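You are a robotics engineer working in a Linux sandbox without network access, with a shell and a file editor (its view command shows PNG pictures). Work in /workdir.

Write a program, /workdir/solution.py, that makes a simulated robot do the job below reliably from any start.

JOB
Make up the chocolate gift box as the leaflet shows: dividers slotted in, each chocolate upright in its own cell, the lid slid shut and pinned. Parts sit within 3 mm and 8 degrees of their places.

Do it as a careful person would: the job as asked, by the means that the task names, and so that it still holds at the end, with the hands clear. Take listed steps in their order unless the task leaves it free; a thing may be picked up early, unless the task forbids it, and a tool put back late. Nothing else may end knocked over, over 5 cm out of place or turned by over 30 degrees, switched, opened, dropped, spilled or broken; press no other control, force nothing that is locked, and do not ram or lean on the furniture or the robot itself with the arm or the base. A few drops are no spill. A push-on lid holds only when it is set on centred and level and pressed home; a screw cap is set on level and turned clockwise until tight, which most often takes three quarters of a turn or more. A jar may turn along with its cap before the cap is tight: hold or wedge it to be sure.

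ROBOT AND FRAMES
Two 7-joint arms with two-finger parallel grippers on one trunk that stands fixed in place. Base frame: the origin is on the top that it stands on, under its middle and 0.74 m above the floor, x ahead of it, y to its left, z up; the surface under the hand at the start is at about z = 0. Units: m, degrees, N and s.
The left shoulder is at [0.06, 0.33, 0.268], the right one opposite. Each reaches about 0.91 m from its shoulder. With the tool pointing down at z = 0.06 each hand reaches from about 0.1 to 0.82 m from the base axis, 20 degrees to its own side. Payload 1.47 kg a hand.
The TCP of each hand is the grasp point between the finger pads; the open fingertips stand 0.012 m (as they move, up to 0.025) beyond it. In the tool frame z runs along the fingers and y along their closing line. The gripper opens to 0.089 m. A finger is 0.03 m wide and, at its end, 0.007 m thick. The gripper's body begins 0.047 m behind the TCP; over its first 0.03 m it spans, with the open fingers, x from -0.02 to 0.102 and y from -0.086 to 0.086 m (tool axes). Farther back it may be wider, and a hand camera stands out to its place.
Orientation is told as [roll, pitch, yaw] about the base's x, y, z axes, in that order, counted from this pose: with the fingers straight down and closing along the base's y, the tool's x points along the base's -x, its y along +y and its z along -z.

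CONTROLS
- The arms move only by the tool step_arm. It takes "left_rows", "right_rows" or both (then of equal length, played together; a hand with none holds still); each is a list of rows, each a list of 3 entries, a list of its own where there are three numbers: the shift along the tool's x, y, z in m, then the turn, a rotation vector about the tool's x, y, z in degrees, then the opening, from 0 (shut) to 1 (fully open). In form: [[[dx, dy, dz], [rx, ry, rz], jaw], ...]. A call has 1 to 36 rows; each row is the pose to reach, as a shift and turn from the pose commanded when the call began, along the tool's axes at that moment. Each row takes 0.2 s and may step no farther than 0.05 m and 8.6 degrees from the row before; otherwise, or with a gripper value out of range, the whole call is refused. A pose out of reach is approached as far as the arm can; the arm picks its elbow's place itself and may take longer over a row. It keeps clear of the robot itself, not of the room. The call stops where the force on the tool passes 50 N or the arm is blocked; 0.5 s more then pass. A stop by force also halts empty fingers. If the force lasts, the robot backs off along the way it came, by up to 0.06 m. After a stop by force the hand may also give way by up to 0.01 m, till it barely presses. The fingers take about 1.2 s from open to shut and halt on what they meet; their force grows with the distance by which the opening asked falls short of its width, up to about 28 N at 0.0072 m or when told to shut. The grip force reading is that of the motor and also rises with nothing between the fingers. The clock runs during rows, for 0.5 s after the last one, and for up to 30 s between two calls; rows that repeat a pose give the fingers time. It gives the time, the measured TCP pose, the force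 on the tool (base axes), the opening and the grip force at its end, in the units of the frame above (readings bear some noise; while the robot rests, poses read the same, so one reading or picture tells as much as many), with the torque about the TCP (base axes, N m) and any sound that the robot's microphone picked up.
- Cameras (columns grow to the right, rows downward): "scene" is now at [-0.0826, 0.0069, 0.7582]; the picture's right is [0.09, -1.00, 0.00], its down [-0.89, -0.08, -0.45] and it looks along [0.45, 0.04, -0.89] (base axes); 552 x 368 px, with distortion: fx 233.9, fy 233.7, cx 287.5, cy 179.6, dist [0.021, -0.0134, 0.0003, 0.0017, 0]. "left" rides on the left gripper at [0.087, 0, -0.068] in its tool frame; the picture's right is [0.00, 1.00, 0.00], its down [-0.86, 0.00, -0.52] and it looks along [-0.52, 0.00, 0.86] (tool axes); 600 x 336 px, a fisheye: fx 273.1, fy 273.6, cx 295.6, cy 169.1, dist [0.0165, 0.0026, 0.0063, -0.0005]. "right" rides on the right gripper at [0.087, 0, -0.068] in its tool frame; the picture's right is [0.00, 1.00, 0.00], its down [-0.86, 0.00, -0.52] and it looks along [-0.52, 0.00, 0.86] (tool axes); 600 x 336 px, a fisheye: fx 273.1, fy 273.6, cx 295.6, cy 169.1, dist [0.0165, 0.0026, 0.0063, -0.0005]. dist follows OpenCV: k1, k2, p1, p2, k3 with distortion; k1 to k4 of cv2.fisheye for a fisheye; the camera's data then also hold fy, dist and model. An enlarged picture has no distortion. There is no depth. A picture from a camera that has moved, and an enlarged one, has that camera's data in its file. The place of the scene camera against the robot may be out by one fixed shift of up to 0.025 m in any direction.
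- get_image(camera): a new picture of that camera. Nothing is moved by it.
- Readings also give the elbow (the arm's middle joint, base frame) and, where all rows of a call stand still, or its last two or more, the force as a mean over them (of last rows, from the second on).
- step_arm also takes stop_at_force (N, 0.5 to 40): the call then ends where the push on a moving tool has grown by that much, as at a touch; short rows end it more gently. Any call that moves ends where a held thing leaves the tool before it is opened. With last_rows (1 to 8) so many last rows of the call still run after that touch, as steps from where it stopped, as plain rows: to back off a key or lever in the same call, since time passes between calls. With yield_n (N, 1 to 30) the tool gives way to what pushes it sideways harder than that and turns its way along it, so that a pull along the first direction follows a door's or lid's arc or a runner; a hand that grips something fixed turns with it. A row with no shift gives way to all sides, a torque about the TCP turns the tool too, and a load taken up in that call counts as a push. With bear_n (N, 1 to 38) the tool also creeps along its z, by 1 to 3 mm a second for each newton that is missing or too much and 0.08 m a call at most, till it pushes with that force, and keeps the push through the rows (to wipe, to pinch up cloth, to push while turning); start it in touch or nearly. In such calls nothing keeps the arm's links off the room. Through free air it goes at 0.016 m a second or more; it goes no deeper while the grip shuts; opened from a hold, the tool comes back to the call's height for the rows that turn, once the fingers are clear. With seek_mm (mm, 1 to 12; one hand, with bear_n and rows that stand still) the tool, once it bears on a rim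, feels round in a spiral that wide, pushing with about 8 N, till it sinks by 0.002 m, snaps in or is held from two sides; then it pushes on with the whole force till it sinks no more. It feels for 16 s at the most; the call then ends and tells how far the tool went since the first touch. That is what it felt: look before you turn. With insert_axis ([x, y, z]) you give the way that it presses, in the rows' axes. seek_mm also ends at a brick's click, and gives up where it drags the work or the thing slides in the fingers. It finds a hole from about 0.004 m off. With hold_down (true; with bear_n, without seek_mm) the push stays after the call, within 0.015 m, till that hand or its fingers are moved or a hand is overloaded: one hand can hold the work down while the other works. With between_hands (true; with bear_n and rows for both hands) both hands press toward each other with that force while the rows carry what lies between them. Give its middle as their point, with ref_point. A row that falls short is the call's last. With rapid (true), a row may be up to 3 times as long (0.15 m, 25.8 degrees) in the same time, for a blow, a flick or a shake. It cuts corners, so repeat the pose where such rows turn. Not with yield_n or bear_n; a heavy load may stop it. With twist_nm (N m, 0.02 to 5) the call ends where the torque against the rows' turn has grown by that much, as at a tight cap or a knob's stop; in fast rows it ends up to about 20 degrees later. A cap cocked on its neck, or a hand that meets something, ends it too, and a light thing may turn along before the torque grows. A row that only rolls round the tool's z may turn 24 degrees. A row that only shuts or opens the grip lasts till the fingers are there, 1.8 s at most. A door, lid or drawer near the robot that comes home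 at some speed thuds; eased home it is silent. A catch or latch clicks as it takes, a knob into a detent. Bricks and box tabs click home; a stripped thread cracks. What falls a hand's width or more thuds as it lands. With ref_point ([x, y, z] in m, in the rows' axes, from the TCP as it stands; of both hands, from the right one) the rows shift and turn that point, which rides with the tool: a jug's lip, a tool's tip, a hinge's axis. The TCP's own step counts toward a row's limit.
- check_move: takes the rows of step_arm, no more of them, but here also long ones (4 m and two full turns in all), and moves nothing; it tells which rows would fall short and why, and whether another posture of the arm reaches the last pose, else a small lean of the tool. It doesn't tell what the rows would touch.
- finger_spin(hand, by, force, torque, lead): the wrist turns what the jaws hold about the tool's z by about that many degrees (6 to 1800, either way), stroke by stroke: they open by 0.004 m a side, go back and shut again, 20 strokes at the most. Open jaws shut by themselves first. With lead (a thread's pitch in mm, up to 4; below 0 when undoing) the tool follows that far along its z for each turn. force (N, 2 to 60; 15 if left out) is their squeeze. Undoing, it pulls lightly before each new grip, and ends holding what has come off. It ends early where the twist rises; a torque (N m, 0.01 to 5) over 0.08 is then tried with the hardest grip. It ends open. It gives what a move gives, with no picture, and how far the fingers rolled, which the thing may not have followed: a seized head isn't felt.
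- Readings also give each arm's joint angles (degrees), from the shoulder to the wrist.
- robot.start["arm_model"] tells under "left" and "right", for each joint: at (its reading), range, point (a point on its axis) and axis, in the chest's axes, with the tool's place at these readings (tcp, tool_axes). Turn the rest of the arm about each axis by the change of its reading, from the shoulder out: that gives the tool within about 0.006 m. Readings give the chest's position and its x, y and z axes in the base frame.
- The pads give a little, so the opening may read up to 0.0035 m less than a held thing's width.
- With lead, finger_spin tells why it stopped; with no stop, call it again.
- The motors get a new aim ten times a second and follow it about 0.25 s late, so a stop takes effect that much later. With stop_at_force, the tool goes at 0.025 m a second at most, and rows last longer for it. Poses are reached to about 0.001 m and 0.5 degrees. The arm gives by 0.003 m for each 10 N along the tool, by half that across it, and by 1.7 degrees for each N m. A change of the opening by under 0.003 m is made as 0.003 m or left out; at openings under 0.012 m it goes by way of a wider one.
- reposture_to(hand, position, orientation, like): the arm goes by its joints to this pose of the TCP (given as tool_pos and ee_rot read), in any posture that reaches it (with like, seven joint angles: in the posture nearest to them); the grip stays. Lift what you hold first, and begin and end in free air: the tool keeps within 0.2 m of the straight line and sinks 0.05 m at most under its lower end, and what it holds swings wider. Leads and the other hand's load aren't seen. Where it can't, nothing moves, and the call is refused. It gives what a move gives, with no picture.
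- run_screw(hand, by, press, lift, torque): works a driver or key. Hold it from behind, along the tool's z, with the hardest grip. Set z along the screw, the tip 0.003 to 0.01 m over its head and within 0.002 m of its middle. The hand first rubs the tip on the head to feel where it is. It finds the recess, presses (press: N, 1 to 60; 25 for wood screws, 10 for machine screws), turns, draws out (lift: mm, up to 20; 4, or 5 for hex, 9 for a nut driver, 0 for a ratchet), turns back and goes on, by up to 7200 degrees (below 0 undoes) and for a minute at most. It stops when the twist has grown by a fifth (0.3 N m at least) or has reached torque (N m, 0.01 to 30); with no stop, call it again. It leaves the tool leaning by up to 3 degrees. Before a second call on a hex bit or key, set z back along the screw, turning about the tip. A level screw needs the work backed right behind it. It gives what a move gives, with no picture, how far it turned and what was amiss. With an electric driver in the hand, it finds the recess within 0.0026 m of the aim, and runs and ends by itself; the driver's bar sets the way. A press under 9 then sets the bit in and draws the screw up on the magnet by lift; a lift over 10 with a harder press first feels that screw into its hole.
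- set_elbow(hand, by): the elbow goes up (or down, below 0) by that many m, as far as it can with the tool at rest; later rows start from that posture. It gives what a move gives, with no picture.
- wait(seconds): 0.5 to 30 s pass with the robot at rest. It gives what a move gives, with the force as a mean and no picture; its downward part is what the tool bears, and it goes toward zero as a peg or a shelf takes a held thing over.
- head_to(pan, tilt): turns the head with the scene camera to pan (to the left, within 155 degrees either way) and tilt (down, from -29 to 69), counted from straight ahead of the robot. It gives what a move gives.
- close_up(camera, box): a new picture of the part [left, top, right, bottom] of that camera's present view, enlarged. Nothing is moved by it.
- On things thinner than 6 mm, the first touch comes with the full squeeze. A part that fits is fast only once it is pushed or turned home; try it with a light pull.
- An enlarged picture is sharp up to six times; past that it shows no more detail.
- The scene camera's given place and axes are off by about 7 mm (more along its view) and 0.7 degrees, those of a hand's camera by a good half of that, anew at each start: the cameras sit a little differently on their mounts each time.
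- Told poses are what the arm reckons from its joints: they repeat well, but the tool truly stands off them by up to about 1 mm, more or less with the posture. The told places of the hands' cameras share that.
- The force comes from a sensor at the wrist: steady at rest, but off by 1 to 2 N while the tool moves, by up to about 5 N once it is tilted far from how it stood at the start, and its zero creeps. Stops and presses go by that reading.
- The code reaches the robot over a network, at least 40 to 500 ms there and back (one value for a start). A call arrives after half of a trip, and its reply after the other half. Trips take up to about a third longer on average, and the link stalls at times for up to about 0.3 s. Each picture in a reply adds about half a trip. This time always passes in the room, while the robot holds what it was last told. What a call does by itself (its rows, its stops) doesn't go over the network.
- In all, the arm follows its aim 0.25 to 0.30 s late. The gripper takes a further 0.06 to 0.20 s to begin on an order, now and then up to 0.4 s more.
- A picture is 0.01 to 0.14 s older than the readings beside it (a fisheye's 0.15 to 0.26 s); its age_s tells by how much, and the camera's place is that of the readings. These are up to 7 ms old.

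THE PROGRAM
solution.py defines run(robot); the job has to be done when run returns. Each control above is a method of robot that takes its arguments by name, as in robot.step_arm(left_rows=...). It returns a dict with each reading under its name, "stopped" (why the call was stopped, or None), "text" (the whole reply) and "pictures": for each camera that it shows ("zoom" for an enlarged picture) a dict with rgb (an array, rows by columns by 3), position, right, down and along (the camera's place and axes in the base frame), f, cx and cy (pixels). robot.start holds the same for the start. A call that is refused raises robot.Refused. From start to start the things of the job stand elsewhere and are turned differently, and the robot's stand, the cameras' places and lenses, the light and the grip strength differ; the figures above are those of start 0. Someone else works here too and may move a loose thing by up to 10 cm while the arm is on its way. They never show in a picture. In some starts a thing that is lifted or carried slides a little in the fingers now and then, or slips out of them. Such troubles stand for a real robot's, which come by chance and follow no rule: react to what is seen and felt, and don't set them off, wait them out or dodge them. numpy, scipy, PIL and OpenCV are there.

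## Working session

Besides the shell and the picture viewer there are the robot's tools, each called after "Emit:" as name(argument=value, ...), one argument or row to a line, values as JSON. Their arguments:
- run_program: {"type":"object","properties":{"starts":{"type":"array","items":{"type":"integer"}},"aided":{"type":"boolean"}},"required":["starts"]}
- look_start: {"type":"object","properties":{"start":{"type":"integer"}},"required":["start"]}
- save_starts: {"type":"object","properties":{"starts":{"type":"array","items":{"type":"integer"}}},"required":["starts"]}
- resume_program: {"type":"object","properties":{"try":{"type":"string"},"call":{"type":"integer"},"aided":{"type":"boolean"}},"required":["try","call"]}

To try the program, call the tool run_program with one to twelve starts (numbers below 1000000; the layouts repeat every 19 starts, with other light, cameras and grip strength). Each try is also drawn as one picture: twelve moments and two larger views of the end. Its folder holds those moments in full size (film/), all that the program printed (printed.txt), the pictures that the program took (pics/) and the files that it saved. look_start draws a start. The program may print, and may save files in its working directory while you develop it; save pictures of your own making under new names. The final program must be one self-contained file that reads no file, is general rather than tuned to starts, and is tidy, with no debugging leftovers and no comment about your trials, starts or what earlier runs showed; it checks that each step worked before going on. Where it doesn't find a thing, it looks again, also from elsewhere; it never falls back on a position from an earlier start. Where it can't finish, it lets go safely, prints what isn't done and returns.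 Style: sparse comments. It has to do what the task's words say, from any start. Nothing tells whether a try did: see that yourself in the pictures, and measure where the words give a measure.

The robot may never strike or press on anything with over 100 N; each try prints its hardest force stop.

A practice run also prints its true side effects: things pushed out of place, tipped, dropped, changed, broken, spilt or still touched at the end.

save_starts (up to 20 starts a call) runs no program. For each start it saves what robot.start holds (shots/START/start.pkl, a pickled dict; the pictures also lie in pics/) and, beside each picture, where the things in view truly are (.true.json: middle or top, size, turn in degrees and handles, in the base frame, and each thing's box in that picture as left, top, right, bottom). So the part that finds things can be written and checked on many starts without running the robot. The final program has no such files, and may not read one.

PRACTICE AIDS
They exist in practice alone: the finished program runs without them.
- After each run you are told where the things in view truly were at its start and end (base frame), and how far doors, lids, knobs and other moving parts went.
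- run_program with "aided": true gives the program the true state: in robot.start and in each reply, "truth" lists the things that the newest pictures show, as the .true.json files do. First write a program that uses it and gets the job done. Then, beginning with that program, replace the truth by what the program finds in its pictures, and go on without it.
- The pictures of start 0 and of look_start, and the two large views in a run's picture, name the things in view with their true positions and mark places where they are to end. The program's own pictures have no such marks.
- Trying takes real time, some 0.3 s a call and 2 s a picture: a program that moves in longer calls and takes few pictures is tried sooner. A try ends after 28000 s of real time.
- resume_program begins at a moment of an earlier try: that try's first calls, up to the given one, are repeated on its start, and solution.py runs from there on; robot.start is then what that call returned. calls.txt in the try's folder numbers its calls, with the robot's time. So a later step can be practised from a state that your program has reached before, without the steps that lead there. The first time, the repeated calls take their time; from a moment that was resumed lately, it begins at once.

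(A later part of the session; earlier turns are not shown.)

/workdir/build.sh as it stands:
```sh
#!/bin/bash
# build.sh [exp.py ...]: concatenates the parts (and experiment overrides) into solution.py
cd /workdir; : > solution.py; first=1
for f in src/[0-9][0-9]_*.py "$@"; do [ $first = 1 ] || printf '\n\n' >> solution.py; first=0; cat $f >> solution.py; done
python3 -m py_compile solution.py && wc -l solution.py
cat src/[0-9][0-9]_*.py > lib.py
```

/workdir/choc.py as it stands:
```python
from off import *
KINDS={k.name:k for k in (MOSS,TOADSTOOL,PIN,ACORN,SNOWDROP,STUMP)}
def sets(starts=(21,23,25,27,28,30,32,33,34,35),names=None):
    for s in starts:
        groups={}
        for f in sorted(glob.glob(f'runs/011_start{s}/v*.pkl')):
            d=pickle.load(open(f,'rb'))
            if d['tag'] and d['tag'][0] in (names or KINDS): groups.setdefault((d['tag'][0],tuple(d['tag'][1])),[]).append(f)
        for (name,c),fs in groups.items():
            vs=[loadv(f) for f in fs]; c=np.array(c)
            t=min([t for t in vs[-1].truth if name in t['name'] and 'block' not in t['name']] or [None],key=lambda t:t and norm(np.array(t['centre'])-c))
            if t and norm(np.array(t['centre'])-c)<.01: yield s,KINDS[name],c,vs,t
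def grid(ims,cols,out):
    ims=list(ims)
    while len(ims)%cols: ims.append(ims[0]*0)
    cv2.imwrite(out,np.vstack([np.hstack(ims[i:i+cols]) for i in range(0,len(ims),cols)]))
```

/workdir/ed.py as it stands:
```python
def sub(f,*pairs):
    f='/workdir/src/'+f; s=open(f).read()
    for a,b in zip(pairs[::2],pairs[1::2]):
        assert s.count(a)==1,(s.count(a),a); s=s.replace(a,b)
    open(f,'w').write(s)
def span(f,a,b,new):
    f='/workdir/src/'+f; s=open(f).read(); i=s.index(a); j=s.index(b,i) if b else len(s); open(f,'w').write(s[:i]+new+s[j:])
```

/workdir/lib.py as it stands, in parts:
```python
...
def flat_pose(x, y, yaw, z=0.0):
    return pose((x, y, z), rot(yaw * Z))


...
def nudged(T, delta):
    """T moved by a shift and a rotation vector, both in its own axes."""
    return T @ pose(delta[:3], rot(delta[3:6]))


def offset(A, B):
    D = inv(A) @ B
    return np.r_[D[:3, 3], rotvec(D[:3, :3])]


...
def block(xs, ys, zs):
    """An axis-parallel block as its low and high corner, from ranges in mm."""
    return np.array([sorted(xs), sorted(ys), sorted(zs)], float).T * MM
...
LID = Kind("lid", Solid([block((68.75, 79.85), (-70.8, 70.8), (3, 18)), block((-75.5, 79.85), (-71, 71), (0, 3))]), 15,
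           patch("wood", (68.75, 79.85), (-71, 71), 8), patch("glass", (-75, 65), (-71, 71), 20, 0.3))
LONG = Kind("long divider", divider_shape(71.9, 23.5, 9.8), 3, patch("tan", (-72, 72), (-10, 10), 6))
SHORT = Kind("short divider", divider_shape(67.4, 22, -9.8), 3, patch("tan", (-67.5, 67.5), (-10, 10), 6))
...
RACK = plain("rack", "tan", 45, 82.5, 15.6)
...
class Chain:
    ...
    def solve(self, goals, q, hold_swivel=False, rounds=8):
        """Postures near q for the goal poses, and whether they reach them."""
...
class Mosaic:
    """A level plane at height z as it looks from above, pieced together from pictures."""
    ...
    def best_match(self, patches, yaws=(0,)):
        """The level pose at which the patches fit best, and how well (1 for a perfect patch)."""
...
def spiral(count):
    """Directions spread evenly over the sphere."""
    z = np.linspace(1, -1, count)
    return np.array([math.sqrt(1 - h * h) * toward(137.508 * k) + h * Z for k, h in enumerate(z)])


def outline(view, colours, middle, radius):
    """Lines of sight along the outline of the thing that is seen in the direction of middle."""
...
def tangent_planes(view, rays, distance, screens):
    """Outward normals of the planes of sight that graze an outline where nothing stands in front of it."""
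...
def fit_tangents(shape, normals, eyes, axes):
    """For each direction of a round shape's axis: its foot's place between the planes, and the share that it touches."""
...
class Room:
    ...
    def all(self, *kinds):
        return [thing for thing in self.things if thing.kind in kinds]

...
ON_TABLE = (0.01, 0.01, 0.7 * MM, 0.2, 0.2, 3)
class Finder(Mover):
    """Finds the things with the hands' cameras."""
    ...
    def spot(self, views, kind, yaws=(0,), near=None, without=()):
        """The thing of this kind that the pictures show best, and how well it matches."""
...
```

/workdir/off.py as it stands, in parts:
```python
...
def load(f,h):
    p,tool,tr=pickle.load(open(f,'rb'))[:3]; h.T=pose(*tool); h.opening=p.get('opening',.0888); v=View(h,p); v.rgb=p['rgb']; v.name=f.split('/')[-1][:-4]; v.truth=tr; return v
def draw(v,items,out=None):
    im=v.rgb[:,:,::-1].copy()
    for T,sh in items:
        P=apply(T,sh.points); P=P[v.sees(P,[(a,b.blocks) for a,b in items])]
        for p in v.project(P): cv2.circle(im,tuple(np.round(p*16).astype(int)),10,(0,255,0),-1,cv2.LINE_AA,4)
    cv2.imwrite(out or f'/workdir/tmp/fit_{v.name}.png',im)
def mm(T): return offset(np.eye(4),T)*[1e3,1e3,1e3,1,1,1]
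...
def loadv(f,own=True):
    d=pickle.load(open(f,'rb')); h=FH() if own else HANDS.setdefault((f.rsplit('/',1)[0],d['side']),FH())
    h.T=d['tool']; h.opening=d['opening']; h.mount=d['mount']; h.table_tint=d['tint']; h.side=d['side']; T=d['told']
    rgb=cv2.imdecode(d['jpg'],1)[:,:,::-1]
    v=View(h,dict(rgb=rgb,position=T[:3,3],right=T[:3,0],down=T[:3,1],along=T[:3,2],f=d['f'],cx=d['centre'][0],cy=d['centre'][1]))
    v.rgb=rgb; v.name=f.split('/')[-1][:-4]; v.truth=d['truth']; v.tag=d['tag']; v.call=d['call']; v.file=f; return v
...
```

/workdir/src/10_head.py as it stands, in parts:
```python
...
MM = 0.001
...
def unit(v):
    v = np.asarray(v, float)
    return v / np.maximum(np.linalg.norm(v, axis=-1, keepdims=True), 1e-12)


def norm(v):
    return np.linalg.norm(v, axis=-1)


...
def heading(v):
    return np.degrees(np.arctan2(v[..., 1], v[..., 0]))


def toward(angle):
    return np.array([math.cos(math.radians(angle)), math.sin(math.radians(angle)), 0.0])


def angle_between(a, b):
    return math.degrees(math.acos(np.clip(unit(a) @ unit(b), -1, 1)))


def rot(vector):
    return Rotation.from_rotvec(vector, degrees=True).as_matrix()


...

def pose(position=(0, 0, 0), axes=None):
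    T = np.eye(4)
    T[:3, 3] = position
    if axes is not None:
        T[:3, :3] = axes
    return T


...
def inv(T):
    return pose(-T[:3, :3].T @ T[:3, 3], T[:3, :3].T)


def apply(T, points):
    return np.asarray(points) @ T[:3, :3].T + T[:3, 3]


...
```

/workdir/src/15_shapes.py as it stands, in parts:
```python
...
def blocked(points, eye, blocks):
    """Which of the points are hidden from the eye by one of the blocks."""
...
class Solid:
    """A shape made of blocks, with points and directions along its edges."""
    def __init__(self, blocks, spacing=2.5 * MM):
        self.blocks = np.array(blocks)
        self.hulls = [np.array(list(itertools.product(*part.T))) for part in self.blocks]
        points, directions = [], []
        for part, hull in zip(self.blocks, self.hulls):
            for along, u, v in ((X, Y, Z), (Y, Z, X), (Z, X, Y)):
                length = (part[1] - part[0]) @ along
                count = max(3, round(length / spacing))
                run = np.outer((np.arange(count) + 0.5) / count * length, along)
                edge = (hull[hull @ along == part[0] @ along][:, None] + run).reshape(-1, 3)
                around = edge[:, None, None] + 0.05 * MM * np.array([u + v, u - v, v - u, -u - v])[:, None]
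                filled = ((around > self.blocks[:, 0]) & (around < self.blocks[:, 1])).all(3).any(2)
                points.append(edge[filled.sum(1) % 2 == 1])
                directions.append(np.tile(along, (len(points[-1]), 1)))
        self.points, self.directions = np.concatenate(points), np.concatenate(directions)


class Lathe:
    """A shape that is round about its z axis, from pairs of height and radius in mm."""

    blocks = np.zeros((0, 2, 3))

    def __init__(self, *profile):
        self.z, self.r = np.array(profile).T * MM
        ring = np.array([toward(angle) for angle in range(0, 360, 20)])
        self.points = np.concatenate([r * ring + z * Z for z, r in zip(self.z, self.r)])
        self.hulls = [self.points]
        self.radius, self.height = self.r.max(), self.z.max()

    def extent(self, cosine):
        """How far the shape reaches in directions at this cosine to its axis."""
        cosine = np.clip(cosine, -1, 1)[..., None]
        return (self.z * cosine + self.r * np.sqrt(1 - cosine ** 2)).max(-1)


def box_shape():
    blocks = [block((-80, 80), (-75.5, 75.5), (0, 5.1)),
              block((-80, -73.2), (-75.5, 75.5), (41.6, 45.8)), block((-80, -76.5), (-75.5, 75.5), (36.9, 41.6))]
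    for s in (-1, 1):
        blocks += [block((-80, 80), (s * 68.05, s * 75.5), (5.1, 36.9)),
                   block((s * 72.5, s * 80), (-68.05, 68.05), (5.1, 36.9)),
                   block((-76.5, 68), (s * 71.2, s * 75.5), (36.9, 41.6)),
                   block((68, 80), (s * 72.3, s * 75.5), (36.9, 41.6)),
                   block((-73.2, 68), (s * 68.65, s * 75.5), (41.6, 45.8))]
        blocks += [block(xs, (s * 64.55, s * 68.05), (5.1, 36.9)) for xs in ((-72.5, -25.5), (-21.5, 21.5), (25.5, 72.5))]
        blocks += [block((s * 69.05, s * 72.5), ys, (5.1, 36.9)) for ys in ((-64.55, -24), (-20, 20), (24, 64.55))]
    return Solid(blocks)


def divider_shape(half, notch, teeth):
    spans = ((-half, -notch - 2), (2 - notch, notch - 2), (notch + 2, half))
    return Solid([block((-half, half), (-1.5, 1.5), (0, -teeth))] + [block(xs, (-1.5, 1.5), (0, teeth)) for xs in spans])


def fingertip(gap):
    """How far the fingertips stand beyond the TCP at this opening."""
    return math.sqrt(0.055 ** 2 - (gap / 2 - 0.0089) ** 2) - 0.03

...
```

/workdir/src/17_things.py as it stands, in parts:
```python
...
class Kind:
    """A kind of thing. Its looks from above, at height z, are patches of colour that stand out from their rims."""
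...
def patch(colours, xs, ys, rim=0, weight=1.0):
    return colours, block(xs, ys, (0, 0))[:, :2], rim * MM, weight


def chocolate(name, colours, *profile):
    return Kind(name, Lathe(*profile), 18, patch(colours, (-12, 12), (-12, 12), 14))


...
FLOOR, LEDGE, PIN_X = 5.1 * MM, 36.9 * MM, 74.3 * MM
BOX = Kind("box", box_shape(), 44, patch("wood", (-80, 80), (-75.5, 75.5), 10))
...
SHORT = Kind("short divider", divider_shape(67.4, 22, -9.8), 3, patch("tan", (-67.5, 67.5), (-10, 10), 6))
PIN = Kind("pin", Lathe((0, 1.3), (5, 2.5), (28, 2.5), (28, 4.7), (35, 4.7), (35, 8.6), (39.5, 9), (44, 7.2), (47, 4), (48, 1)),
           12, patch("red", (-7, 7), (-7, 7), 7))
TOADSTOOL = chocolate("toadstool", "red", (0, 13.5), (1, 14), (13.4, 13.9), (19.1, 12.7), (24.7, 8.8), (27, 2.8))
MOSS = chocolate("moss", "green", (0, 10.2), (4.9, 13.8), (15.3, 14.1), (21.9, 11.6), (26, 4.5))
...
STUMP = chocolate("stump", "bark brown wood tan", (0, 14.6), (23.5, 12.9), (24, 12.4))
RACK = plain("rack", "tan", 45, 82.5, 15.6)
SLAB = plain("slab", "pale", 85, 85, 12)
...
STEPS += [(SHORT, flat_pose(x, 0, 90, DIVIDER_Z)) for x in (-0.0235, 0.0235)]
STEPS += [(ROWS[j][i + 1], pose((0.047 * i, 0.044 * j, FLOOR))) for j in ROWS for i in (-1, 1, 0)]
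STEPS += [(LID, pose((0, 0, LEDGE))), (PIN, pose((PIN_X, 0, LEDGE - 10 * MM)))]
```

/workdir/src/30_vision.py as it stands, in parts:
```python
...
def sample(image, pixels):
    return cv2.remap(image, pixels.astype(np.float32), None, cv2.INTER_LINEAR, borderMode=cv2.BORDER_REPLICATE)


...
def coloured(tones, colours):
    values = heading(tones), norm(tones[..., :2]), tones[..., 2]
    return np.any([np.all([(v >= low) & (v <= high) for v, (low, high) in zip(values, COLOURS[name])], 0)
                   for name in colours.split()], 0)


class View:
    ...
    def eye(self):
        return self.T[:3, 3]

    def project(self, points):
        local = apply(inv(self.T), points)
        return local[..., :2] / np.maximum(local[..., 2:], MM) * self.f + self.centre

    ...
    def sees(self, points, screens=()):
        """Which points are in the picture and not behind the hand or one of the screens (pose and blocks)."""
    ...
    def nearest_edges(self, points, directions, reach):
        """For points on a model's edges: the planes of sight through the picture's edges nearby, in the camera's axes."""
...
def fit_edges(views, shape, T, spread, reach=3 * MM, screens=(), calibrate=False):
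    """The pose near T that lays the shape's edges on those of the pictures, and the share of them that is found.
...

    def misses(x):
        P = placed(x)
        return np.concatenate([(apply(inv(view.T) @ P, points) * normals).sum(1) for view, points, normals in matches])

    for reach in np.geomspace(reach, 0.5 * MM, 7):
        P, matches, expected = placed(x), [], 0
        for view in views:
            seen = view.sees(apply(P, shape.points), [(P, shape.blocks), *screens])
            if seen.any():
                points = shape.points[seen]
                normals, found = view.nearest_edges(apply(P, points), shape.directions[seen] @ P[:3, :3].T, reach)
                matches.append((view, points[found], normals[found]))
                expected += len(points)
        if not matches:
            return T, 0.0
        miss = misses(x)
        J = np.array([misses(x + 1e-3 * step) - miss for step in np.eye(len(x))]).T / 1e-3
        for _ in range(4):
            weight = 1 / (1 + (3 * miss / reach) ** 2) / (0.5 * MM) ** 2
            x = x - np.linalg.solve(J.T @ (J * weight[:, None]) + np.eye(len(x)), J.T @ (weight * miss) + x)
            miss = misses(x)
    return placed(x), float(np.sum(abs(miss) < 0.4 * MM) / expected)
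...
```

View /workdir/tmp/m2.png

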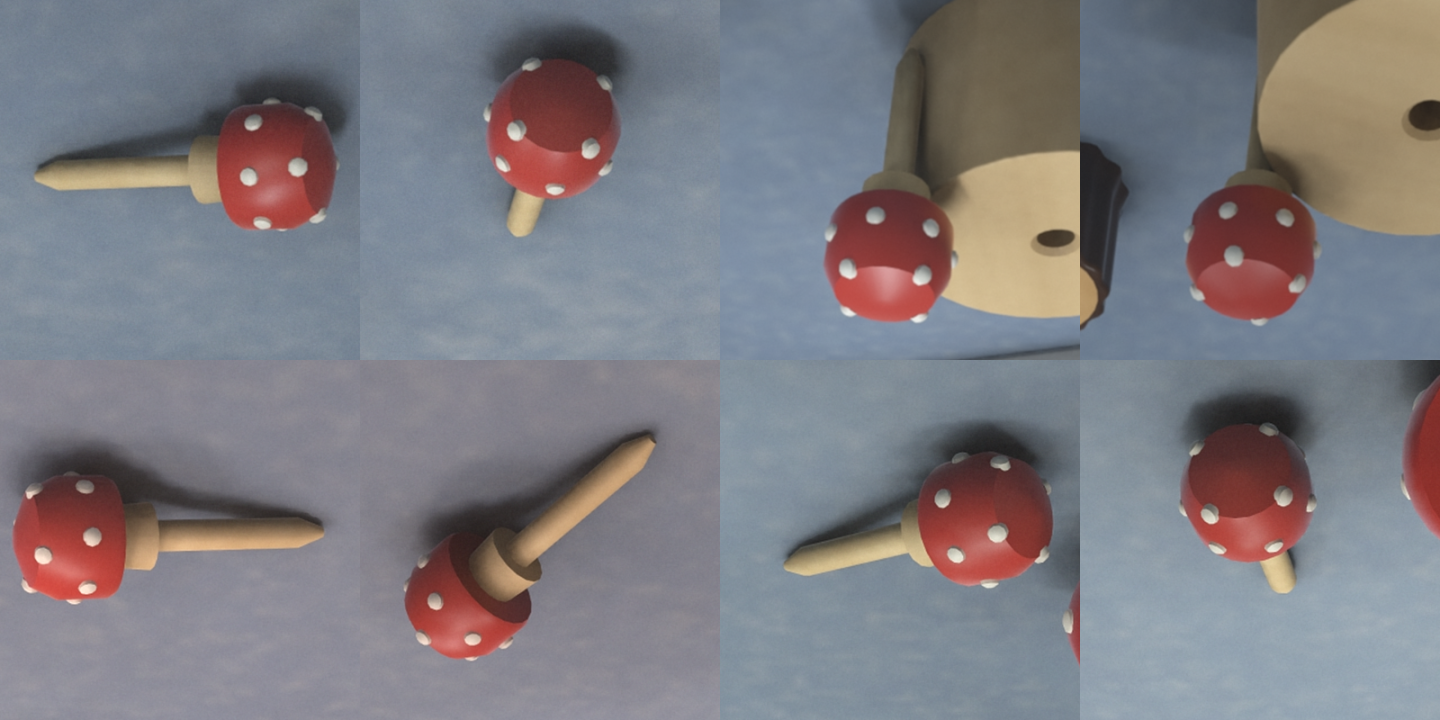

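```bash
cd /workdir && python3 - <<'E'
from ed import *
sub('15_shapes.py','''        self.points, self.directions = np.concatenate(points), np.concatenate(directions)
''','''        self.points, self.directions = np.concatenate(points), np.concatenate(directions)

    def edges(self, eye):
        """Points and directions on the edges that the eye sees."""
        seen = ~blocked(self.points, eye, self.blocks)
        return self.points[seen], self.directions[seen]
''')
span('15_shapes.py','class Lathe','def box_shape','''class Lathe:
    """A shape that is round about its z axis, from pairs of height and radius in mm."""

    blocks = np.zeros((0, 2, 3))

    def __init__(self, *profile):
        self.z, self.r = np.array(profile).T * MM
        circle = rot(np.arange(0, 360, 12)[:, None] * Z) @ X
        self.rings = self.r[:, None, None] * circle + self.z[:, None, None] * Z
        self.points = self.rings.reshape(-1, 3)
        self.hulls = np.split(self.points, len(circle) * (1 + np.flatnonzero(np.diff(self.z) == 0)))
        self.radius = self.r.max()

    def extent(self, cosine):
        """How far the shape reaches in directions at this cosine to its axis."""
        cosine = np.clip(cosine, -1, 1)[..., None]
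        return (self.z * cosine + self.r * np.sqrt(1 - cosine ** 2)).max(-1)

    def edges(self, eye):
        """Points and directions on the outline, and on the rim of a flat end that faces the eye."""
        camera = inv(pose(eye, upright_along(-eye)))

        def flat(points):
            local = apply(camera, points)
            return np.float32(local[:, :2] / local[:, 2:] * norm(eye) / MM)

        outlines = [hull[cv2.convexHull(flat(hull), returnPoints=False)[:, 0]] for hull in self.hulls]
        rims = [self.rings[k] for k, sign in ((0, -1), (-1, 1)) if self.r[k] > 8 * MM and sign * unit(eye - self.z[k] * Z)[2] > 0.2]
        points, directions = [], []
        for loop in outlines + rims:
            sides = np.roll(loop, -1, 0) - loop
            run = np.r_[0, np.cumsum(norm(flat(loop + sides) - flat(loop)))]
            part, k = np.modf(np.interp(np.arange(0, run[-1] - 0.1, 1.2), run, np.arange(len(run))))
            k = k.astype(int)
            along = loop[k] + part[:, None] * sides[k]
            covers = [flat(other) for other in outlines if other is not loop and len(outlines) > 1]
            free = [all(cv2.pointPolygonTest(cover, p, False) < 0 for cover in covers) for p in flat(along)]
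            points.append(along[free])
            directions.append(unit(sides[k][free]))
        return np.concatenate(points), np.concatenate(directions)


''')
sub('10_head.py','''def pose(position''','''def upright_along(axis):
    """Axes whose z is the given one."""
    return rot(angle_between(Z, axis) * toward(heading(axis) + 90))


def pose(position''')
sub('30_vision.py','''            seen = view.sees(apply(P, shape.points), [(P, shape.blocks), *screens])
            if seen.any():
                points = shape.points[seen]
                normals, found = view.nearest_edges(apply(P, points), shape.directions[seen] @ P[:3, :3].T, reach)
                matches.append((view, points[found], normals[found]))
                expected += len(points)
''','''            points, directions = shape.edges(apply(inv(P), view.eye))
            seen = view.sees(apply(P, points), screens)
            if seen.any():
                normals, found = view.nearest_edges(apply(P, points[seen]), directions[seen] @ P[:3, :3].T, reach)
                matches.append((view, points[seen][found], normals[found]))
                expected += seen.sum()
''')
E
./build.sh >/dev/null
cat > tmp/pinprof.py <<'E'
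import sys; sys.path.insert(0,'/workdir')
from choc import *
# pin origin at head centre
def mk(p): return Lathe((p[0],.6),(p[1],p[2]),(p[3],p[2]),(p[3],p[4]),(p[5],p[4]),(p[5],p[6]),(p[7],p[8]),(p[9],p[10]),(p[11],p[12]),(p[13],p[14]))
p=np.array([-41,-37,2.4,-12.5,4.7,-7,7.5,-5,8.6,0,9,4,8,6.8,6.]); p0=p.copy()
S=[]
for s,k,c,vs,t in sets(names=['pin']):
    if t['tilt']!=78: continue
    best=max((fit_edges(vs,mk(p),pose(np.array(t['centre'])+.017*a,upright_along(a)),(.002,)*3+(6,6,.01)) for a in [toward(h)*.978+.208*Z for h in range(0,360,10)] if all(coloured(sample(v.tones,v.project(np.array([[t['centre']+.017*a]]))),'red') for v in vs)),key=lambda f:f[1],default=None)
    if best: S.append([s,vs,best[0],t]); print(s,round(best[1],2),end='; ')
for it in range(5):
    M=[]
    for e in S:
        s,vs,T,t=e; e[2],sh=fit_edges(vs,mk(p),T,(.002,)*3+(6,6,.01),1.5*MM); T=e[2]
        if it==4: print(s,round(sh,2),round(angle_between(T[:3,2],Z),1),(apply(T,[0,0,(p[0]+24)*MM])-t['centre'])/MM)
        for v in vs:
            L=mk(p); P,D=L.edges(apply(inv(T),v.eye)); n,f=v.nearest_edges(apply(T,P),D@T[:3,:3].T,(1.5 if it<2 else .7)*MM)
            A=inv(v.T)@T; nl=n@A[:3,:3]; miss=(apply(A,P)*n).sum(1); Q=P-nl*miss[:,None]; M.append(np.c_[Q[:,2],norm(Q[:,:2])][f]/MM)
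    M=np.concatenate(M)
    def d(p):
        L=mk(p); V=np.c_[L.z,L.r]/MM; a=V[:-1]; b=V[1:]-a; u=np.clip(((M[:,None]-a)*b).sum(2)/(b*b).sum(1),0,1); return np.r_[norm(M[:,None]-a-u[...,None]*b).min(1),.3*(p-p0)]
    p=least_squares(d,p,loss='soft_l1',f_scale=.2).x; print(p.round(1))
E
python3 tmp/pinprof.py
```

```text
21 0.93; 23 0.97; 25 0.87; 28 0.94; 30 0.94; 32 0.94; 33 0.94; 34 0.93; 35 0.95; [-40.9 -36.7   2.3 -12.5   4.9  -7.    8.1  -4.9   8.8   1.    9.    4.    8.1   6.8   5.9]
[-40.9 -36.6   2.3 -12.7   4.9  -6.9   8.3  -4.8   8.9   1.4   9.    4.2   7.9   6.8   5.7]
[-41.  -36.7   2.3 -12.7   4.9  -6.8   8.5  -5.1   8.9   1.4   9.    4.4   7.7   6.8   5.5]
[-41.  -36.7   2.3 -12.7   4.9  -6.7   8.6  -4.9   8.9   1.3   9.    4.7   7.5   6.7   5.4]
21 0.89 77.4 [-0.98 -0.67  0.34]
23 0.99 77.2 [-0.01 -0.46 -2.66]
25 0.96 78.4 [-1.39  0.15  1.16]
28 0.96 77.8 [-0.16 -0.45  1.4 ]
30 0.96 78.5 [-0.45 -0.41  2.07]
32 0.95 77.8 [0.22 0.45 1.23]
33 0.94 78.0 [0.96 0.76 1.16]
34 0.94 78.0 [-0.36  0.22  0.67]
35 1.0 78.2 [-0.71 -0.14  1.24]
[-41.  -36.8   2.3 -12.7   4.9  -6.7   8.7  -4.8   8.9   1.2   9.    4.6   7.6   6.7   5.2]
```

```bash
cd /workdir && python3 - <<'E'
from ed import *
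span('17_things.py','PIN = Kind','TOADSTOOL = ','''PIN = Kind("pin", Lathe((-41, 0.6), (-36.8, 2.35), (-12.7, 2.35), (-12.7, 4.9), (-6.7, 4.9), (-6.7, 8.8), (1.2, 9),
                        (4.6, 7.6), (6.8, 5.2)), 12, patch("red", (-7, 7), (-7, 7), 7))
''')
sub('17_things.py','''    return Kind(name, Lathe(*profile), 18,''','''    return Kind(name, Lathe(*(np.array(profile) - (WAIST / MM, 0))), 16,''','''def chocolate(name''','''# A chocolate's origin is this far above its foot, the pin's is in its head.
WAIST = 12 * MM


def chocolate(name''','0.044 * j, FLOOR)','0.044 * j, FLOOR + WAIST)','LEDGE - 10 * MM','LEDGE + 30.7 * MM')
E
./build.sh >/dev/null
cat > tmp/r3.py <<'E'
import sys; sys.path.insert(0,'/workdir')
from choc import *
AX=spiral(2500); ims=[]; t0=time.time(); tt=[0,0]
def meet(views,ms):
    A=[np.eye(3)-np.outer(*[unit(m-v.eye)]*2) for v,m in zip(views,ms)]
    return np.linalg.solve(sum(A),sum(a@v.eye for a,v in zip(A,views)))
def rep(fits,t):
    fits=sorted(fits,key=lambda f:-f[1]); T,s=fits[0]; r=[f for f in fits if f[0][:3,2]@T[:3,2]<.9][0]
    return '%3.0f %.2f riv %3.0f %.2f'%(angle_between(T[:3,2],Z),s,angle_between(r[0][:3,2],Z),r[1]), abs(angle_between(T[:3,2],Z)-t['tilt'])>5 or s-r[1]<.1
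for s,k,c,vs,t in sets(names=sys.argv[1].split(',')):
    N=[];E=[];ms=[]
    t0=time.time()
    for v in vs:
        T,score=Mosaic([v],k.z,c-.04,c+.04,MM).best_match(k.patches); m=T[:3,3]+k.z*Z; ms.append(m)
        r=outline(v,k.colours,m,k.shape.radius); n=tangent_planes(v,r,norm(m-v.eye),()); N.append(n); E.append(np.tile(v.eye,(len(n),1)))
    F,S=fit_tangents(k.shape,np.concatenate(N),np.concatenate(E),AX); picks=[0]
    for _ in range(5): picks.append(np.where((AX@AX[picks].T).max(1)<.93,S,0).argmax())
    a=rep([fit_edges(vs,k.shape,pose(F[i],upright_along(AX[i])),(.003,)*3+(8,8,.01),2*MM) for i in picks],t)
    t1=time.time(); m=meet(vs,ms)
    b=rep([fit_edges(vs,k.shape,pose(m,upright_along(x)),(.004,)*3+(15,15,.01),4*MM) for x in spiral(40)],t); tt[0]+=t1-t0; tt[1]+=time.time()-t1
    if a[1] or b[1] or t['tilt']: print(s,k.name[:5],'%3d'%t['tilt'],'|',a[0],'*'*int(a[1]),'|',b[0],'*'*int(b[1]))
print(tt)
E
python3 tmp/r3.py stump,acorn > tmp/a.txt & python3 tmp/r3.py moss,snowdrop,toadstool; wait; cat tmp/a.txt
```

```text
21 snowd 121 | 120 0.77 riv  96 0.57  | 120 0.78 riv 102 0.50 
21 toads   0 |   2 0.99 riv  73 0.67  |  84 0.64 riv 118 0.64 *
21 toads   0 |   1 0.93 riv 107 0.61  | 135 0.72 riv 124 0.68 *
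21 moss   0 |   1 1.00 riv  93 0.77  |  63 0.73 riv  81 0.68 *
23 snowd 121 | 121 0.74 riv   5 0.44  | 129 0.63 riv 111 0.62 *
23 toads  95 |  95 0.92 riv  24 0.61  |  95 0.90 riv  62 0.64 
23 moss   0 |   1 1.00 riv  96 0.70  |  95 0.55 riv  97 0.46 *
25 toads   0 |   2 0.99 riv  76 0.77  |  97 0.71 riv 102 0.70 *
25 moss   0 |   0 0.97 riv  93 0.78  |  38 0.45 riv  43 0.45 *
27 toads   0 |   1 0.98 riv  67 0.58  | 142 0.57 riv  55 0.57 *
28 moss  15 |  15 0.93 riv  98 0.73  |  15 0.93 riv  44 0.78 
28 toads   0 |   1 0.98 riv  72 0.63  | 101 0.69 riv 105 0.69 *
28 toads   0 |   2 0.95 riv  72 0.70  | 103 0.65 riv 104 0.64 *
30 toads  95 |  95 0.95 riv  47 0.64  |  95 0.94 riv  52 0.68 
30 toads   0 |   4 0.88 riv  49 0.65  | 100 0.65 riv 145 0.60 *
30 snowd   0 |   1 0.89 riv  79 0.63  |  81 0.64 riv  80 0.61 *
32 snowd   0 |   1 0.86 riv  77 0.60  |  31 0.62 riv  80 0.61 *
32 moss   0 |   1 1.00 riv 172 0.77  |  28 0.41 riv 111 0.38 *
32 moss   0 |   1 1.00 riv  96 0.80  |  40 0.44 riv  67 0.42 *
32 toads   0 |   1 0.94 riv  44 0.73  | 104 0.73 riv  99 0.73 *
32 toads   0 |   1 0.99 riv  75 0.72  | 137 0.73 riv 108 0.73 *
33 snowd 121 | 121 0.71 riv  51 0.56  | 121 0.72 riv  45 0.57 
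33 moss 148 | 149 0.97 riv  32 0.90 * | 149 0.97 riv  30 0.91 *
33 toads   0 |   1 0.98 riv  79 0.60  |  99 0.62 riv 147 0.57 *
34 toads   0 |   2 0.95 riv  82 0.65  |  95 0.65 riv  95 0.57 *
34 moss 180 | 179 0.99 riv   4 0.80  | 179 0.99 riv  11 0.80 
34 toads   0 |   5 0.95 riv  71 0.66 * | 132 0.57 riv 112 0.56 *
35 snowd 121 | 121 0.77 riv 101 0.54  | 121 0.77 riv 102 0.58 
35 snowd 121 | 121 0.89 riv  50 0.54  | 121 0.90 riv 112 0.54 
35 toads 126 | 126 0.97 riv 111 0.64  | 126 0.97 riv  55 0.71 
[57.73852849006653, 95.41270112991333]
21 acorn  26 |  25 0.88 riv  78 0.66  |  26 0.89 riv  90 0.70 
21 stump  94 |  94 0.85 riv  75 0.67  |  93 0.68 riv  87 0.64 *
23 stump   0 |   2 0.84 riv 170 0.58  |  53 0.54 riv  51 0.54 *
23 acorn 108 | 110 0.68 riv  38 0.66 * |  66 0.80 riv  52 0.80 *
23 stump   0 |   1 0.85 riv 171 0.65  |  54 0.57 riv  55 0.55 *
25 stump   0 |   1 0.88 riv  86 0.76  |  86 0.49 riv  84 0.47 *
27 acorn   0 |   3 0.91 riv  97 0.74  |  10 0.84 riv  17 0.81 *
27 stump   0 |   3 0.84 riv 167 0.56  |  78 0.31 riv  78 0.30 *
27 stump   0 |   0 0.87 riv 165 0.58  | 126 0.51 riv  81 0.48 *
28 stump   0 |   2 0.80 riv 170 0.56  |  54 0.39 riv  91 0.33 *
28 stump   0 |   1 0.83 riv 164 0.56  |   5 0.55 riv 117 0.54 *
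28 acorn   0 |   2 0.93 riv  98 0.68  |  29 0.73 riv  37 0.69 *
30 stump   0 |   3 0.82 riv 166 0.56  |  91 0.36 riv  90 0.34 *
32 acorn   0 |   2 0.90 riv  25 0.81 * |   8 0.88 riv  70 0.80 *
32 stump   0 |   0 0.90 riv 166 0.61  | 157 0.34 riv 155 0.32 *
32 stump   0 |   0 0.88 riv 173 0.62  |  73 0.34 riv  96 0.33 *
33 stump   0 |   1 0.89 riv 173 0.63  |  46 0.50 riv  56 0.45 *
33 acorn   0 |   2 0.88 riv  99 0.62  |  72 0.68 riv  25 0.67 *
33 stump   0 |   0 0.90 riv 166 0.62  |  92 0.36 riv  85 0.35 *
34 stump   0 |   3 0.84 riv 164 0.55  |  34 0.38 riv  76 0.32 *
34 stump  28 |  28 0.88 riv 144 0.58  |  78 0.47 riv  74 0.47 *
35 stump   0 |   0 0.87 riv 164 0.60  |  80 0.33 riv  92 0.32 *
[35.13814640045166, 58.101911544799805]
```

```bash
cd /workdir && cat > tmp/rk.py <<'E'
import sys; sys.path.insert(0,'/workdir')
from choc import *
ims=[]
class F: pass
for s in (21,23,25,27,28,30,32,33,34,35):
  for f in sorted(glob.glob(f'runs/011_start{s}/v*.pkl'))[18:24]:
    d=pickle.load(open(f,'rb'))
    if not d['tag']: continue
    if d['tag'][0]=='rack':
        v=loadv(f); r,sc=Finder.spot(None,[v],RACK,range(0,180,5),v.tag[1]); T,sh=fit_edges([v],RACK.shape,r.T,ON_TABLE); out=[]; items=[]
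        for y in (-.063,-.021,.021,.063):
            fits=[fit_edges([v],k.shape,T@pose((0,y,.0188)),(.004,.001,.0003,2,.1,.5),screens=[(T,RACK.shape.blocks)]) for k in (LONG,SHORT)]
            i=int(fits[1][1]>fits[0][1]); tr=min([t for t in v.truth if 'divider' in t['name']],key=lambda t:norm(t['centre']-fits[i][0][:3,3]))
            out.append('%s%s %.2f/%.2f %s'%('LS'[i],tr['name'][0],fits[i][1],fits[1-i][1],mm(inv(T@pose((0,y,.0188)))@fits[i][0])[[0,1,3]].round(1))); items.append((fits[i][0],(LONG,SHORT)[i].shape))
        print(s,'%.2f'%sh,' '.join(out))
        if s in(21,30): ims.append(cv2.resize(v.rgb[80:520,80:520,::-1],(380,380),interpolation=cv2.INTER_AREA))
    if d['tag'][0]=='lid':
        v=loadv(f); r,sc=Finder.spot(None,[v],LID,range(0,360,4),v.tag[1]); T,sh=fit_edges([v],LID.shape,r.T,ON_TABLE); tr=[t for t in v.truth if 'lid' in t['name']][0]
        print('   lid %.2f %.2f'%(sc,sh),mm(T),tr['centre'],tr['yaw'])
        if s in(21,30): ims.append(cv2.resize(v.rgb[80:520,80:520,::-1],(380,380),interpolation=cv2.INTER_AREA))
grid(ims,4,'tmp/m1.png')
E
python3 tmp/rk.py
```

```text
21 0.77 Ss 0.66/0.54 [-1.1  0.  -8.4] Ss 0.52/0.48 [ 0.2  1.2 -1.2] Sl 0.91/0.91 [ 0.3 -0.8  3.9] Ll 0.95/0.87 [-0.1 -1.3 -0. ]
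   lid 1.07 0.78 [ 322.39 -289.73   -0.69    0.02   -0.06  -95.94] [0.322, -0.292, 0.009] -96.0
23 0.75 Ss 0.37/0.33 [ 0.2  0.  -1. ] Ls 0.47/0.44 [-0.5 -0.2  5.2] Ll 0.59/0.50 [-0.3 -0.4  4.2] Sl 0.54/0.49 [ 1.5 -0.1  6.3]
   lid 1.06 0.82 [ 228.   -303.71   -2.01   -0.01   -0.14  -90.37] [0.228, -0.306, 0.009] -89.0
25 0.77 Ss 0.99/0.68 [-0.   1.3 -0.2] Ss 1.00/0.81 [ 0.1  0.9 -3.5] Ll 0.89/0.85 [-0.1  1.5  0.2] Sl 0.66/0.49 [-0.  -0.6  4.1]
   lid 1.10 0.89 [ 243.26 -202.01   -0.49   -0.04   -0.07  -89.53] [0.243, -0.205, 0.009] -89.0
27 0.75 Ss 0.86/0.70 [-0.  -0.9  3.1] Ss 0.57/0.38 [ 0.2  0.9 -3.6] Sl 0.87/0.85 [ 1.  -0.8  4.2] Ll 0.85/0.83 [ 0.  -1.4  0.6]
   lid 1.07 0.96 [ 334.98 -222.81   -0.22   -0.05   -0.1   -90.17] [0.335, -0.225, 0.009] -90.0
28 0.75 Ss 0.71/0.60 [-1.2  0.  -8.4] Ss 0.39/0.34 [ 0.1  1.1 -1.6] Ll 0.91/0.88 [-0.  -0.9  3.8] Ll 0.93/0.83 [-0.1 -1.4  0.2]
   lid 1.18 0.89 [ 296.48 -222.17   -0.43    0.02    0.01   23.58] [0.298, -0.222, 0.009] 24.0
30 0.74 Ss 0.97/0.66 [ 0.  -1.5 -0.3] Ss 1.00/0.35 [ 0.  -2.2 -4.5] Sl 0.90/0.82 [ 2.1 -0.9  4. ] Ll 0.88/0.84 [-0.2 -1.5  0.5]
   lid 1.10 0.74 [ 242.69 -326.03   -0.28   -0.04   -0.07  -96.9 ] [0.242, -0.328, 0.009] -97.0
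32 0.75 Ss 0.99/0.70 [-0.   1.3 -0.1] Ss 0.98/0.76 [ 0.   0.7 -4. ] Ll 0.89/0.86 [-0.1  1.4 -0.2] Sl 0.65/0.61 [ 1.9 -0.2  6.9]
   lid 1.13 0.88 [ 317.21 -419.53   -0.83    0.1     0.02  -99.03] [0.317, -0.422, 0.009] -99.0
33 0.74 Ss 0.98/0.68 [ 0.   1.5 -0.2] Ss 0.96/0.72 [ 0.1  0.9 -3.9] Sl 0.89/0.87 [0.1 2.  3.4] Ll 0.91/0.82 [-0.   1.5  0.2]
   lid 1.16 0.88 [ 391.77 -128.03   -0.22   -0.05   -0.1   -77.94] [0.392, -0.13, 0.009] -78.0
34 0.75 Ss 0.62/0.50 [ 0.2  0.  -8.3] Ss 0.40/0.36 [ 0.1  1.  -2.4] Sl 0.89/0.85 [ 0.1 -0.8  4. ] Ll 0.94/0.83 [-0.1 -1.4  0. ]
   lid 1.13 0.86 [ 392.32 -221.18   -0.79   -0.05   -0.14  -93.85] [0.392, -0.223, 0.009] -94.0
35 0.74 Ss 0.97/0.67 [-0.  -1.4 -0.5] Ss 1.00/0.76 [ 0.1 -1.8 -3.4] Sl 0.91/0.84 [ 3.3 -0.6  3.9] Ll 0.89/0.81 [-0.1 -1.3 -0. ]
   lid 1.11 0.78 [ 269.91 -230.42    0.83    0.     -0.06  -89.54] [0.271, -0.234, 0.009] -89.0
```

View /workdir/tmp/m1.png

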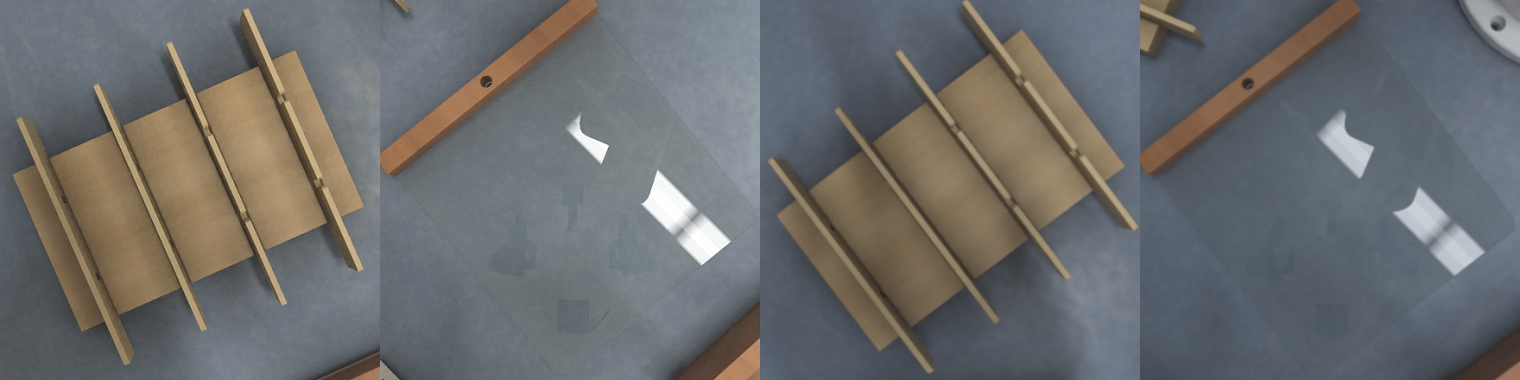

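```bash
cd /workdir && python3 - <<'E'
from ed import *
sub('17_things.py','45, 82.5, 15.6','45, 84, 15.6')
sub('15_shapes.py','count = max(3, round(length / spacing))','count = max(3, round(length / np.sum(spacing * along)))',
 '''    return Solid([block((-half, half), (-1.5, 1.5), (0, -teeth))] + [block(xs, (-1.5, 1.5), (0, teeth)) for xs in spans])''',
 '''    blocks = [block((-half, half), (-1.5, 1.5), (0, -teeth))] + [block(xs, (-1.5, 1.5), (0, teeth)) for xs in spans]
    return Solid(blocks, np.array([5, 1, 1.2]) * MM)''')
E
./build.sh >/dev/null; sed -i 's/(.004,.001,.0003,2,.1,.5)/(.004,.001,.0003,.3,.1,.5)/' tmp/rk.py; python3 tmp/rk.py | grep -v lid
cat > tmp/c1.py <<'E'
import sys; sys.path.insert(0,'/workdir')
from choc import *
for s in (23,35,30,21):
    vs=[loadv(f'runs/011_start{s}/v{k:03d}.pkl',own=False) for k in range(14,20)]; h=vs[0].hand; h.mount=loadv(f'runs/011_start{s}/v020.pkl').hand.mount
    tr=[t for t in vs[0].truth if 'box' in t['name']][0]; print(s,h.side,tr['centre'],tr['yaw'],[(round(float(heading(v.tool[:3,0]))),round(angle_between(v.T[:3,2],-Z))) for v in vs])
    T=flat_pose(*tr['centre'][:2],tr['yaw'])
    for it in range(3):
        T,sh=fit_edges(vs,BOX.shape,flat_pose(*T[:2,3],heading(T[:3,0])),ON_TABLE,calibrate=True); print('  ',mm(h.mount),mm(T),round(sh,2))
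    for v in vs:
        A,sh=fit_edges([v],BOX.shape,T,(.002,)*3+(.5,)*3); print('      ',mm(A)-mm(T),round(sh,2))
E
python3 tmp/c1.py
```

```text
21 0.77 Ss 0.40/0.36 [ 0.8 -0.  -0. ] Ss 0.34/0.33 [ 0.2 -0.   0. ] Ll 0.39/0.33 [0.2 0.  0. ] Sl 0.39/0.34 [ 0.8  0.1 -0. ]
23 0.76 Ss 0.40/0.24 [-0.2  0.3 -0.1] Ss 0.39/0.34 [ 1.   0.  -0.1] Ll 0.46/0.44 [-0.8  0.3 -0.1] Sl 0.49/0.45 [-0.5  0.2 -0. ]
25 0.76 Ss 0.40/0.31 [-0.2 -0.1  0. ] Ss 0.38/0.23 [-0.9 -0.4 -0.1] Sl 0.50/0.48 [-0.3  0.2  0. ] Sl 0.57/0.47 [-0.9  0.3  0. ]
27 0.61 Ss 0.90/0.44 [ 0.1  1.2 -0.1] Ss 0.72/0.56 [0.4 1.3 0. ] Ll 0.67/0.66 [ 0.2  1.1 -0.1] Sl 0.73/0.72 [0.9 1.2 0. ]
28 0.74 Ss 0.43/0.23 [-1.4 -0.1  0. ] Ss 0.35/0.30 [ 0.2 -0.1 -0. ] Ll 0.33/0.30 [ 0.1 -0.  -0. ] Sl 0.51/0.50 [ 0.5  0.  -0. ]
30 0.74 Ss 0.36/0.33 [ 3.7  0.1 -0. ] Ss 0.26/0.23 [-0.1  0.1  0. ] Ll 0.37/0.33 [ 0.2 -0.  -0. ] Sl 0.35/0.32 [-1.3 -0.  -0. ]
32 0.74 Ss 0.42/0.28 [ 0.9 -0.1  0. ] Ss 0.40/0.39 [ 0.3 -0.2 -0.1] Ll 0.47/0.37 [-0.4  0.3 -0. ] Sl 0.58/0.50 [1.  0.1 0. ]
33 0.74 Ss 0.44/0.44 [-0.5  0.  -0. ] Ss 0.27/0.23 [ 0.1  0.1 -0. ] Ll 0.37/0.32 [0.2 0.  0. ] Sl 0.38/0.34 [-1.5  0.1  0.1]
34 0.75 Ls 0.42/0.42 [ 1.2 -0.1 -0. ] Ss 0.29/0.29 [ 0.1 -0.1 -0. ] Ll 0.38/0.35 [ 0.2 -0.  -0. ] Sl 0.41/0.35 [-0.9  0.  -0. ]
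35 0.74 Ss 0.34/0.30 [ 1.9  0.3 -0. ] Ss 0.26/0.22 [ 0.2  0.4 -0. ] Sl 0.38/0.38 [-1.9  0.4  0.1] Sl 0.35/0.30 [-1.4  0.3  0. ]
23 right [0.185, -0.104, 0.023] -88.0 [(105, 1), (-150, 1), (0, 1), (30, 38), (150, 38), (-90, 38)]
   [ 1.6  -0.3   0.48 -0.07 -0.62  0.8 ] [ 185.55 -104.68   -1.9     0.12    0.08  -88.78] 0.64
   [ 1.62 -0.36  0.5  -0.08 -0.63  0.8 ] [ 185.56 -104.7    -1.91    0.1     0.04  -88.78] 0.63
   [ 1.62 -0.36  0.49 -0.08 -0.63  0.79] [ 185.56 -104.7    -1.91    0.1     0.04  -88.78] 0.63
       [-0.05  1.66  0.53 -0.37  0.43  0.12] 0.81
       [ 0.01 -0.14  0.1  -0.16 -0.46  0.05] 0.79
       [-0.77  0.31 -1.08  0.17  0.53  0.23] 0.79
       [ 0.   -0.25  0.01 -0.01 -0.06 -0.11] 0.86
       [-0.05  0.17 -0.28  0.1   0.21 -0.02] 0.88
       [ 0.17  0.96  0.28  0.09  0.23 -0.09] 0.94
35 right [0.345, -0.033, 0.023] -87.0 [(45, 1), (-75, 0), (165, 0), (135, 38), (15, 38), (-105, 38)]
   [-0.78  0.73 -8.61  0.12 -0.32  0.69] [344.08 -31.8    0.99  -0.07   0.28 -88.  ] 0.73
   [-0.79  0.72 -8.61  0.12 -0.32  0.69] [344.08 -31.8    0.98  -0.07   0.28 -88.  ] 0.73
   [-0.79  0.73 -8.61  0.12 -0.32  0.69] [344.08 -31.8    0.98  -0.07   0.28 -88.  ] 0.73
       [-1.26  0.14 -0.36 -0.01  0.46  0.13] 0.72
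       [ 0.11 -0.03 -0.27  0.39 -0.43  0.07] 0.72
       [ 0.09 -0.03  0.47 -0.38 -0.31  0.18] 0.76
       [ 0.21 -0.11 -0.39  0.06 -0.12 -0.06] 0.89
       [ 0.13 -0.06  0.29 -0.01 -0.16 -0.05] 0.86
       [ 0.07  0.   -0.12  0.11  0.01 -0.09] 0.87
30 right [0.278, -0.129, 0.023] -98.0 [(75, 0), (-165, 0), (-45, 0), (-120, 38), (0, 38), (120, 38)]
   [ 0.9   4.16 -5.15 -0.21  0.06 -0.27] [ 278.38 -129.2    -0.75   -0.      0.03  -97.84] 0.79
   [ 0.9   4.16 -5.15 -0.21  0.06 -0.26] [ 278.38 -129.2    -0.75   -0.      0.03  -97.85] 0.79
   [ 0.9   4.16 -5.15 -0.21  0.06 -0.26] [ 278.38 -129.2    -0.75   -0.      0.03  -97.85] 0.79
       [-0.07  0.06 -0.2   0.03 -0.05 -0.02] 0.73
       [ 0.05  0.08  0.02 -0.06  0.16 -0.01] 0.74
       [ 0.   -0.1  -0.07 -0.13  0.05 -0.02] 0.71
       [ 0.05  0.12 -0.09  0.12 -0.08 -0.03] 0.87
       [ 0.2  -0.08  0.21  0.06 -0.04  0.01] 0.88
       [-0.04 -0.05 -0.05 -0.   -0.02  0.03] 0.86
21 right [0.289, -0.095, 0.023] -93.0 [(-105, 1), (15, 0), (135, 1), (-150, 38), (90, 38), (-30, 38)]
   [2.26 2.63 5.05 0.24 0.43 0.12] [289.09 -94.43  -0.6    0.05   0.11 -93.17] 0.89
   [2.26 2.63 5.05 0.24 0.43 0.12] [289.09 -94.43  -0.6    0.05   0.11 -93.17] 0.89
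   [2.26 2.63 5.05 0.24 0.43 0.12] [289.09 -94.43  -0.6    0.05   0.11 -93.17] 0.89
       [ 0.09  0.04  0.09 -0.02  0.05  0.  ] 0.89
       [ 0.12 -0.05  0.01 -0.04 -0.14  0.01] 0.87
       [ 0.06 -0.    0.08  0.   -0.05  0.  ] 0.88
       [-0.3  -0.06  0.14 -0.01 -0.06  0.02] 0.9
       [-0.07 -0.11 -0.15  0.   -0.04 -0.01] 0.95
       [-0.15 -0.    0.02  0.04 -0.08 -0.01] 0.9
```

```bash
cd /workdir && cat > tmp/c1.py <<'E'
import sys; sys.path.insert(0,'/workdir')
from choc import *
for s in (23,35):
    vs=[loadv(f'runs/011_start{s}/v{k:03d}.pkl',own=False) for k in range(14,20)]; h=vs[0].hand; M=loadv(f'runs/011_start{s}/v020.pkl').hand.mount
    tr=[t for t in vs[0].truth if 'box' in t['name']][0]; print([[ (t['centre'],t['yaw']) for t in v.truth if 'box' in t['name']] for v in vs[::5]], [round(v.f) for v in vs])
    for sub in (vs[:3],vs[3:],vs):
        x=offset(np.eye(4),M); x[5]=0; h.mount=nudged(np.eye(4),x); T=flat_pose(*tr['centre'][:2],tr['yaw'])
        T,sh=fit_edges(sub,BOX.shape,T,ON_TABLE,calibrate=True); print('  ',mm(h.mount),mm(T),round(sh,2))
    if s==23:
        draw(vs[0],[(T,BOX.shape)],'tmp/a.png'); draw(vs[2],[(T,BOX.shape)],'tmp/b.png')
v=loadv('runs/011_start25/v020.pkl'); r,sc=Finder.spot(None,[v],RACK,range(0,180,5),v.tag[1]); T,sh=fit_edges([v],RACK.shape,r.T,ON_TABLE)
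draw(v,[(T,RACK.shape)]+[(T@pose((0,y,.0188)),k.shape) for y,k in zip((-.063,-.021,.021,.063),(SHORT,SHORT,LONG,LONG))],'tmp/c.png')
grid([cv2.resize(cv2.imread(f'tmp/{n}.png')[60:540,60:540],None,fx=1.5,fy=1.5) for n in 'ac'],2,'tmp/m1.png')
E
python3 tmp/c1.py; grep -n reposture runs/011_start23/calls.txt | sed -n 18,20p
```

```text
[[([0.185, -0.104, 0.023], -88.0)], [([0.185, -0.104, 0.023], -88.0)]] [668, 669, 668, 606, 606, 603]
   [-1.95 -1.49 -1.5  -0.26  0.03 -0.29] [ 185.41 -104.74    0.08    0.25    0.12  -87.64] 0.61
   [-0.16  0.34 -1.12 -0.06 -0.21 -0.09] [ 185.95 -104.33   -0.06    0.33    0.2   -87.93] 0.75
   [ 1.62 -0.32  0.47 -0.08 -0.63  0.8 ] [ 185.56 -104.69   -1.87    0.11    0.05  -88.79] 0.63
[[([0.345, -0.033, 0.023], -87.0)], [([0.345, -0.033, 0.023], -87.0)]] [669, 668, 668, 623, 623, 623]
   [-2.93 -0.44 -7.52 -0.1   0.06  0.35] [344.17 -31.75  -0.06   0.06   0.09 -87.55] 0.66
   [-1.85  0.19 -7.74  0.15 -0.05  0.22] [344.09 -31.84  -0.09  -0.12   0.3  -87.52] 0.87
   [-0.79  0.72 -8.6   0.12 -0.32  0.69] [344.08 -31.8    0.98  -0.08   0.28 -88.  ] 0.73
48:48 88.5 s reposture_to
51:51 96.3 s reposture_to
54:54 103.0 s reposture_to
```

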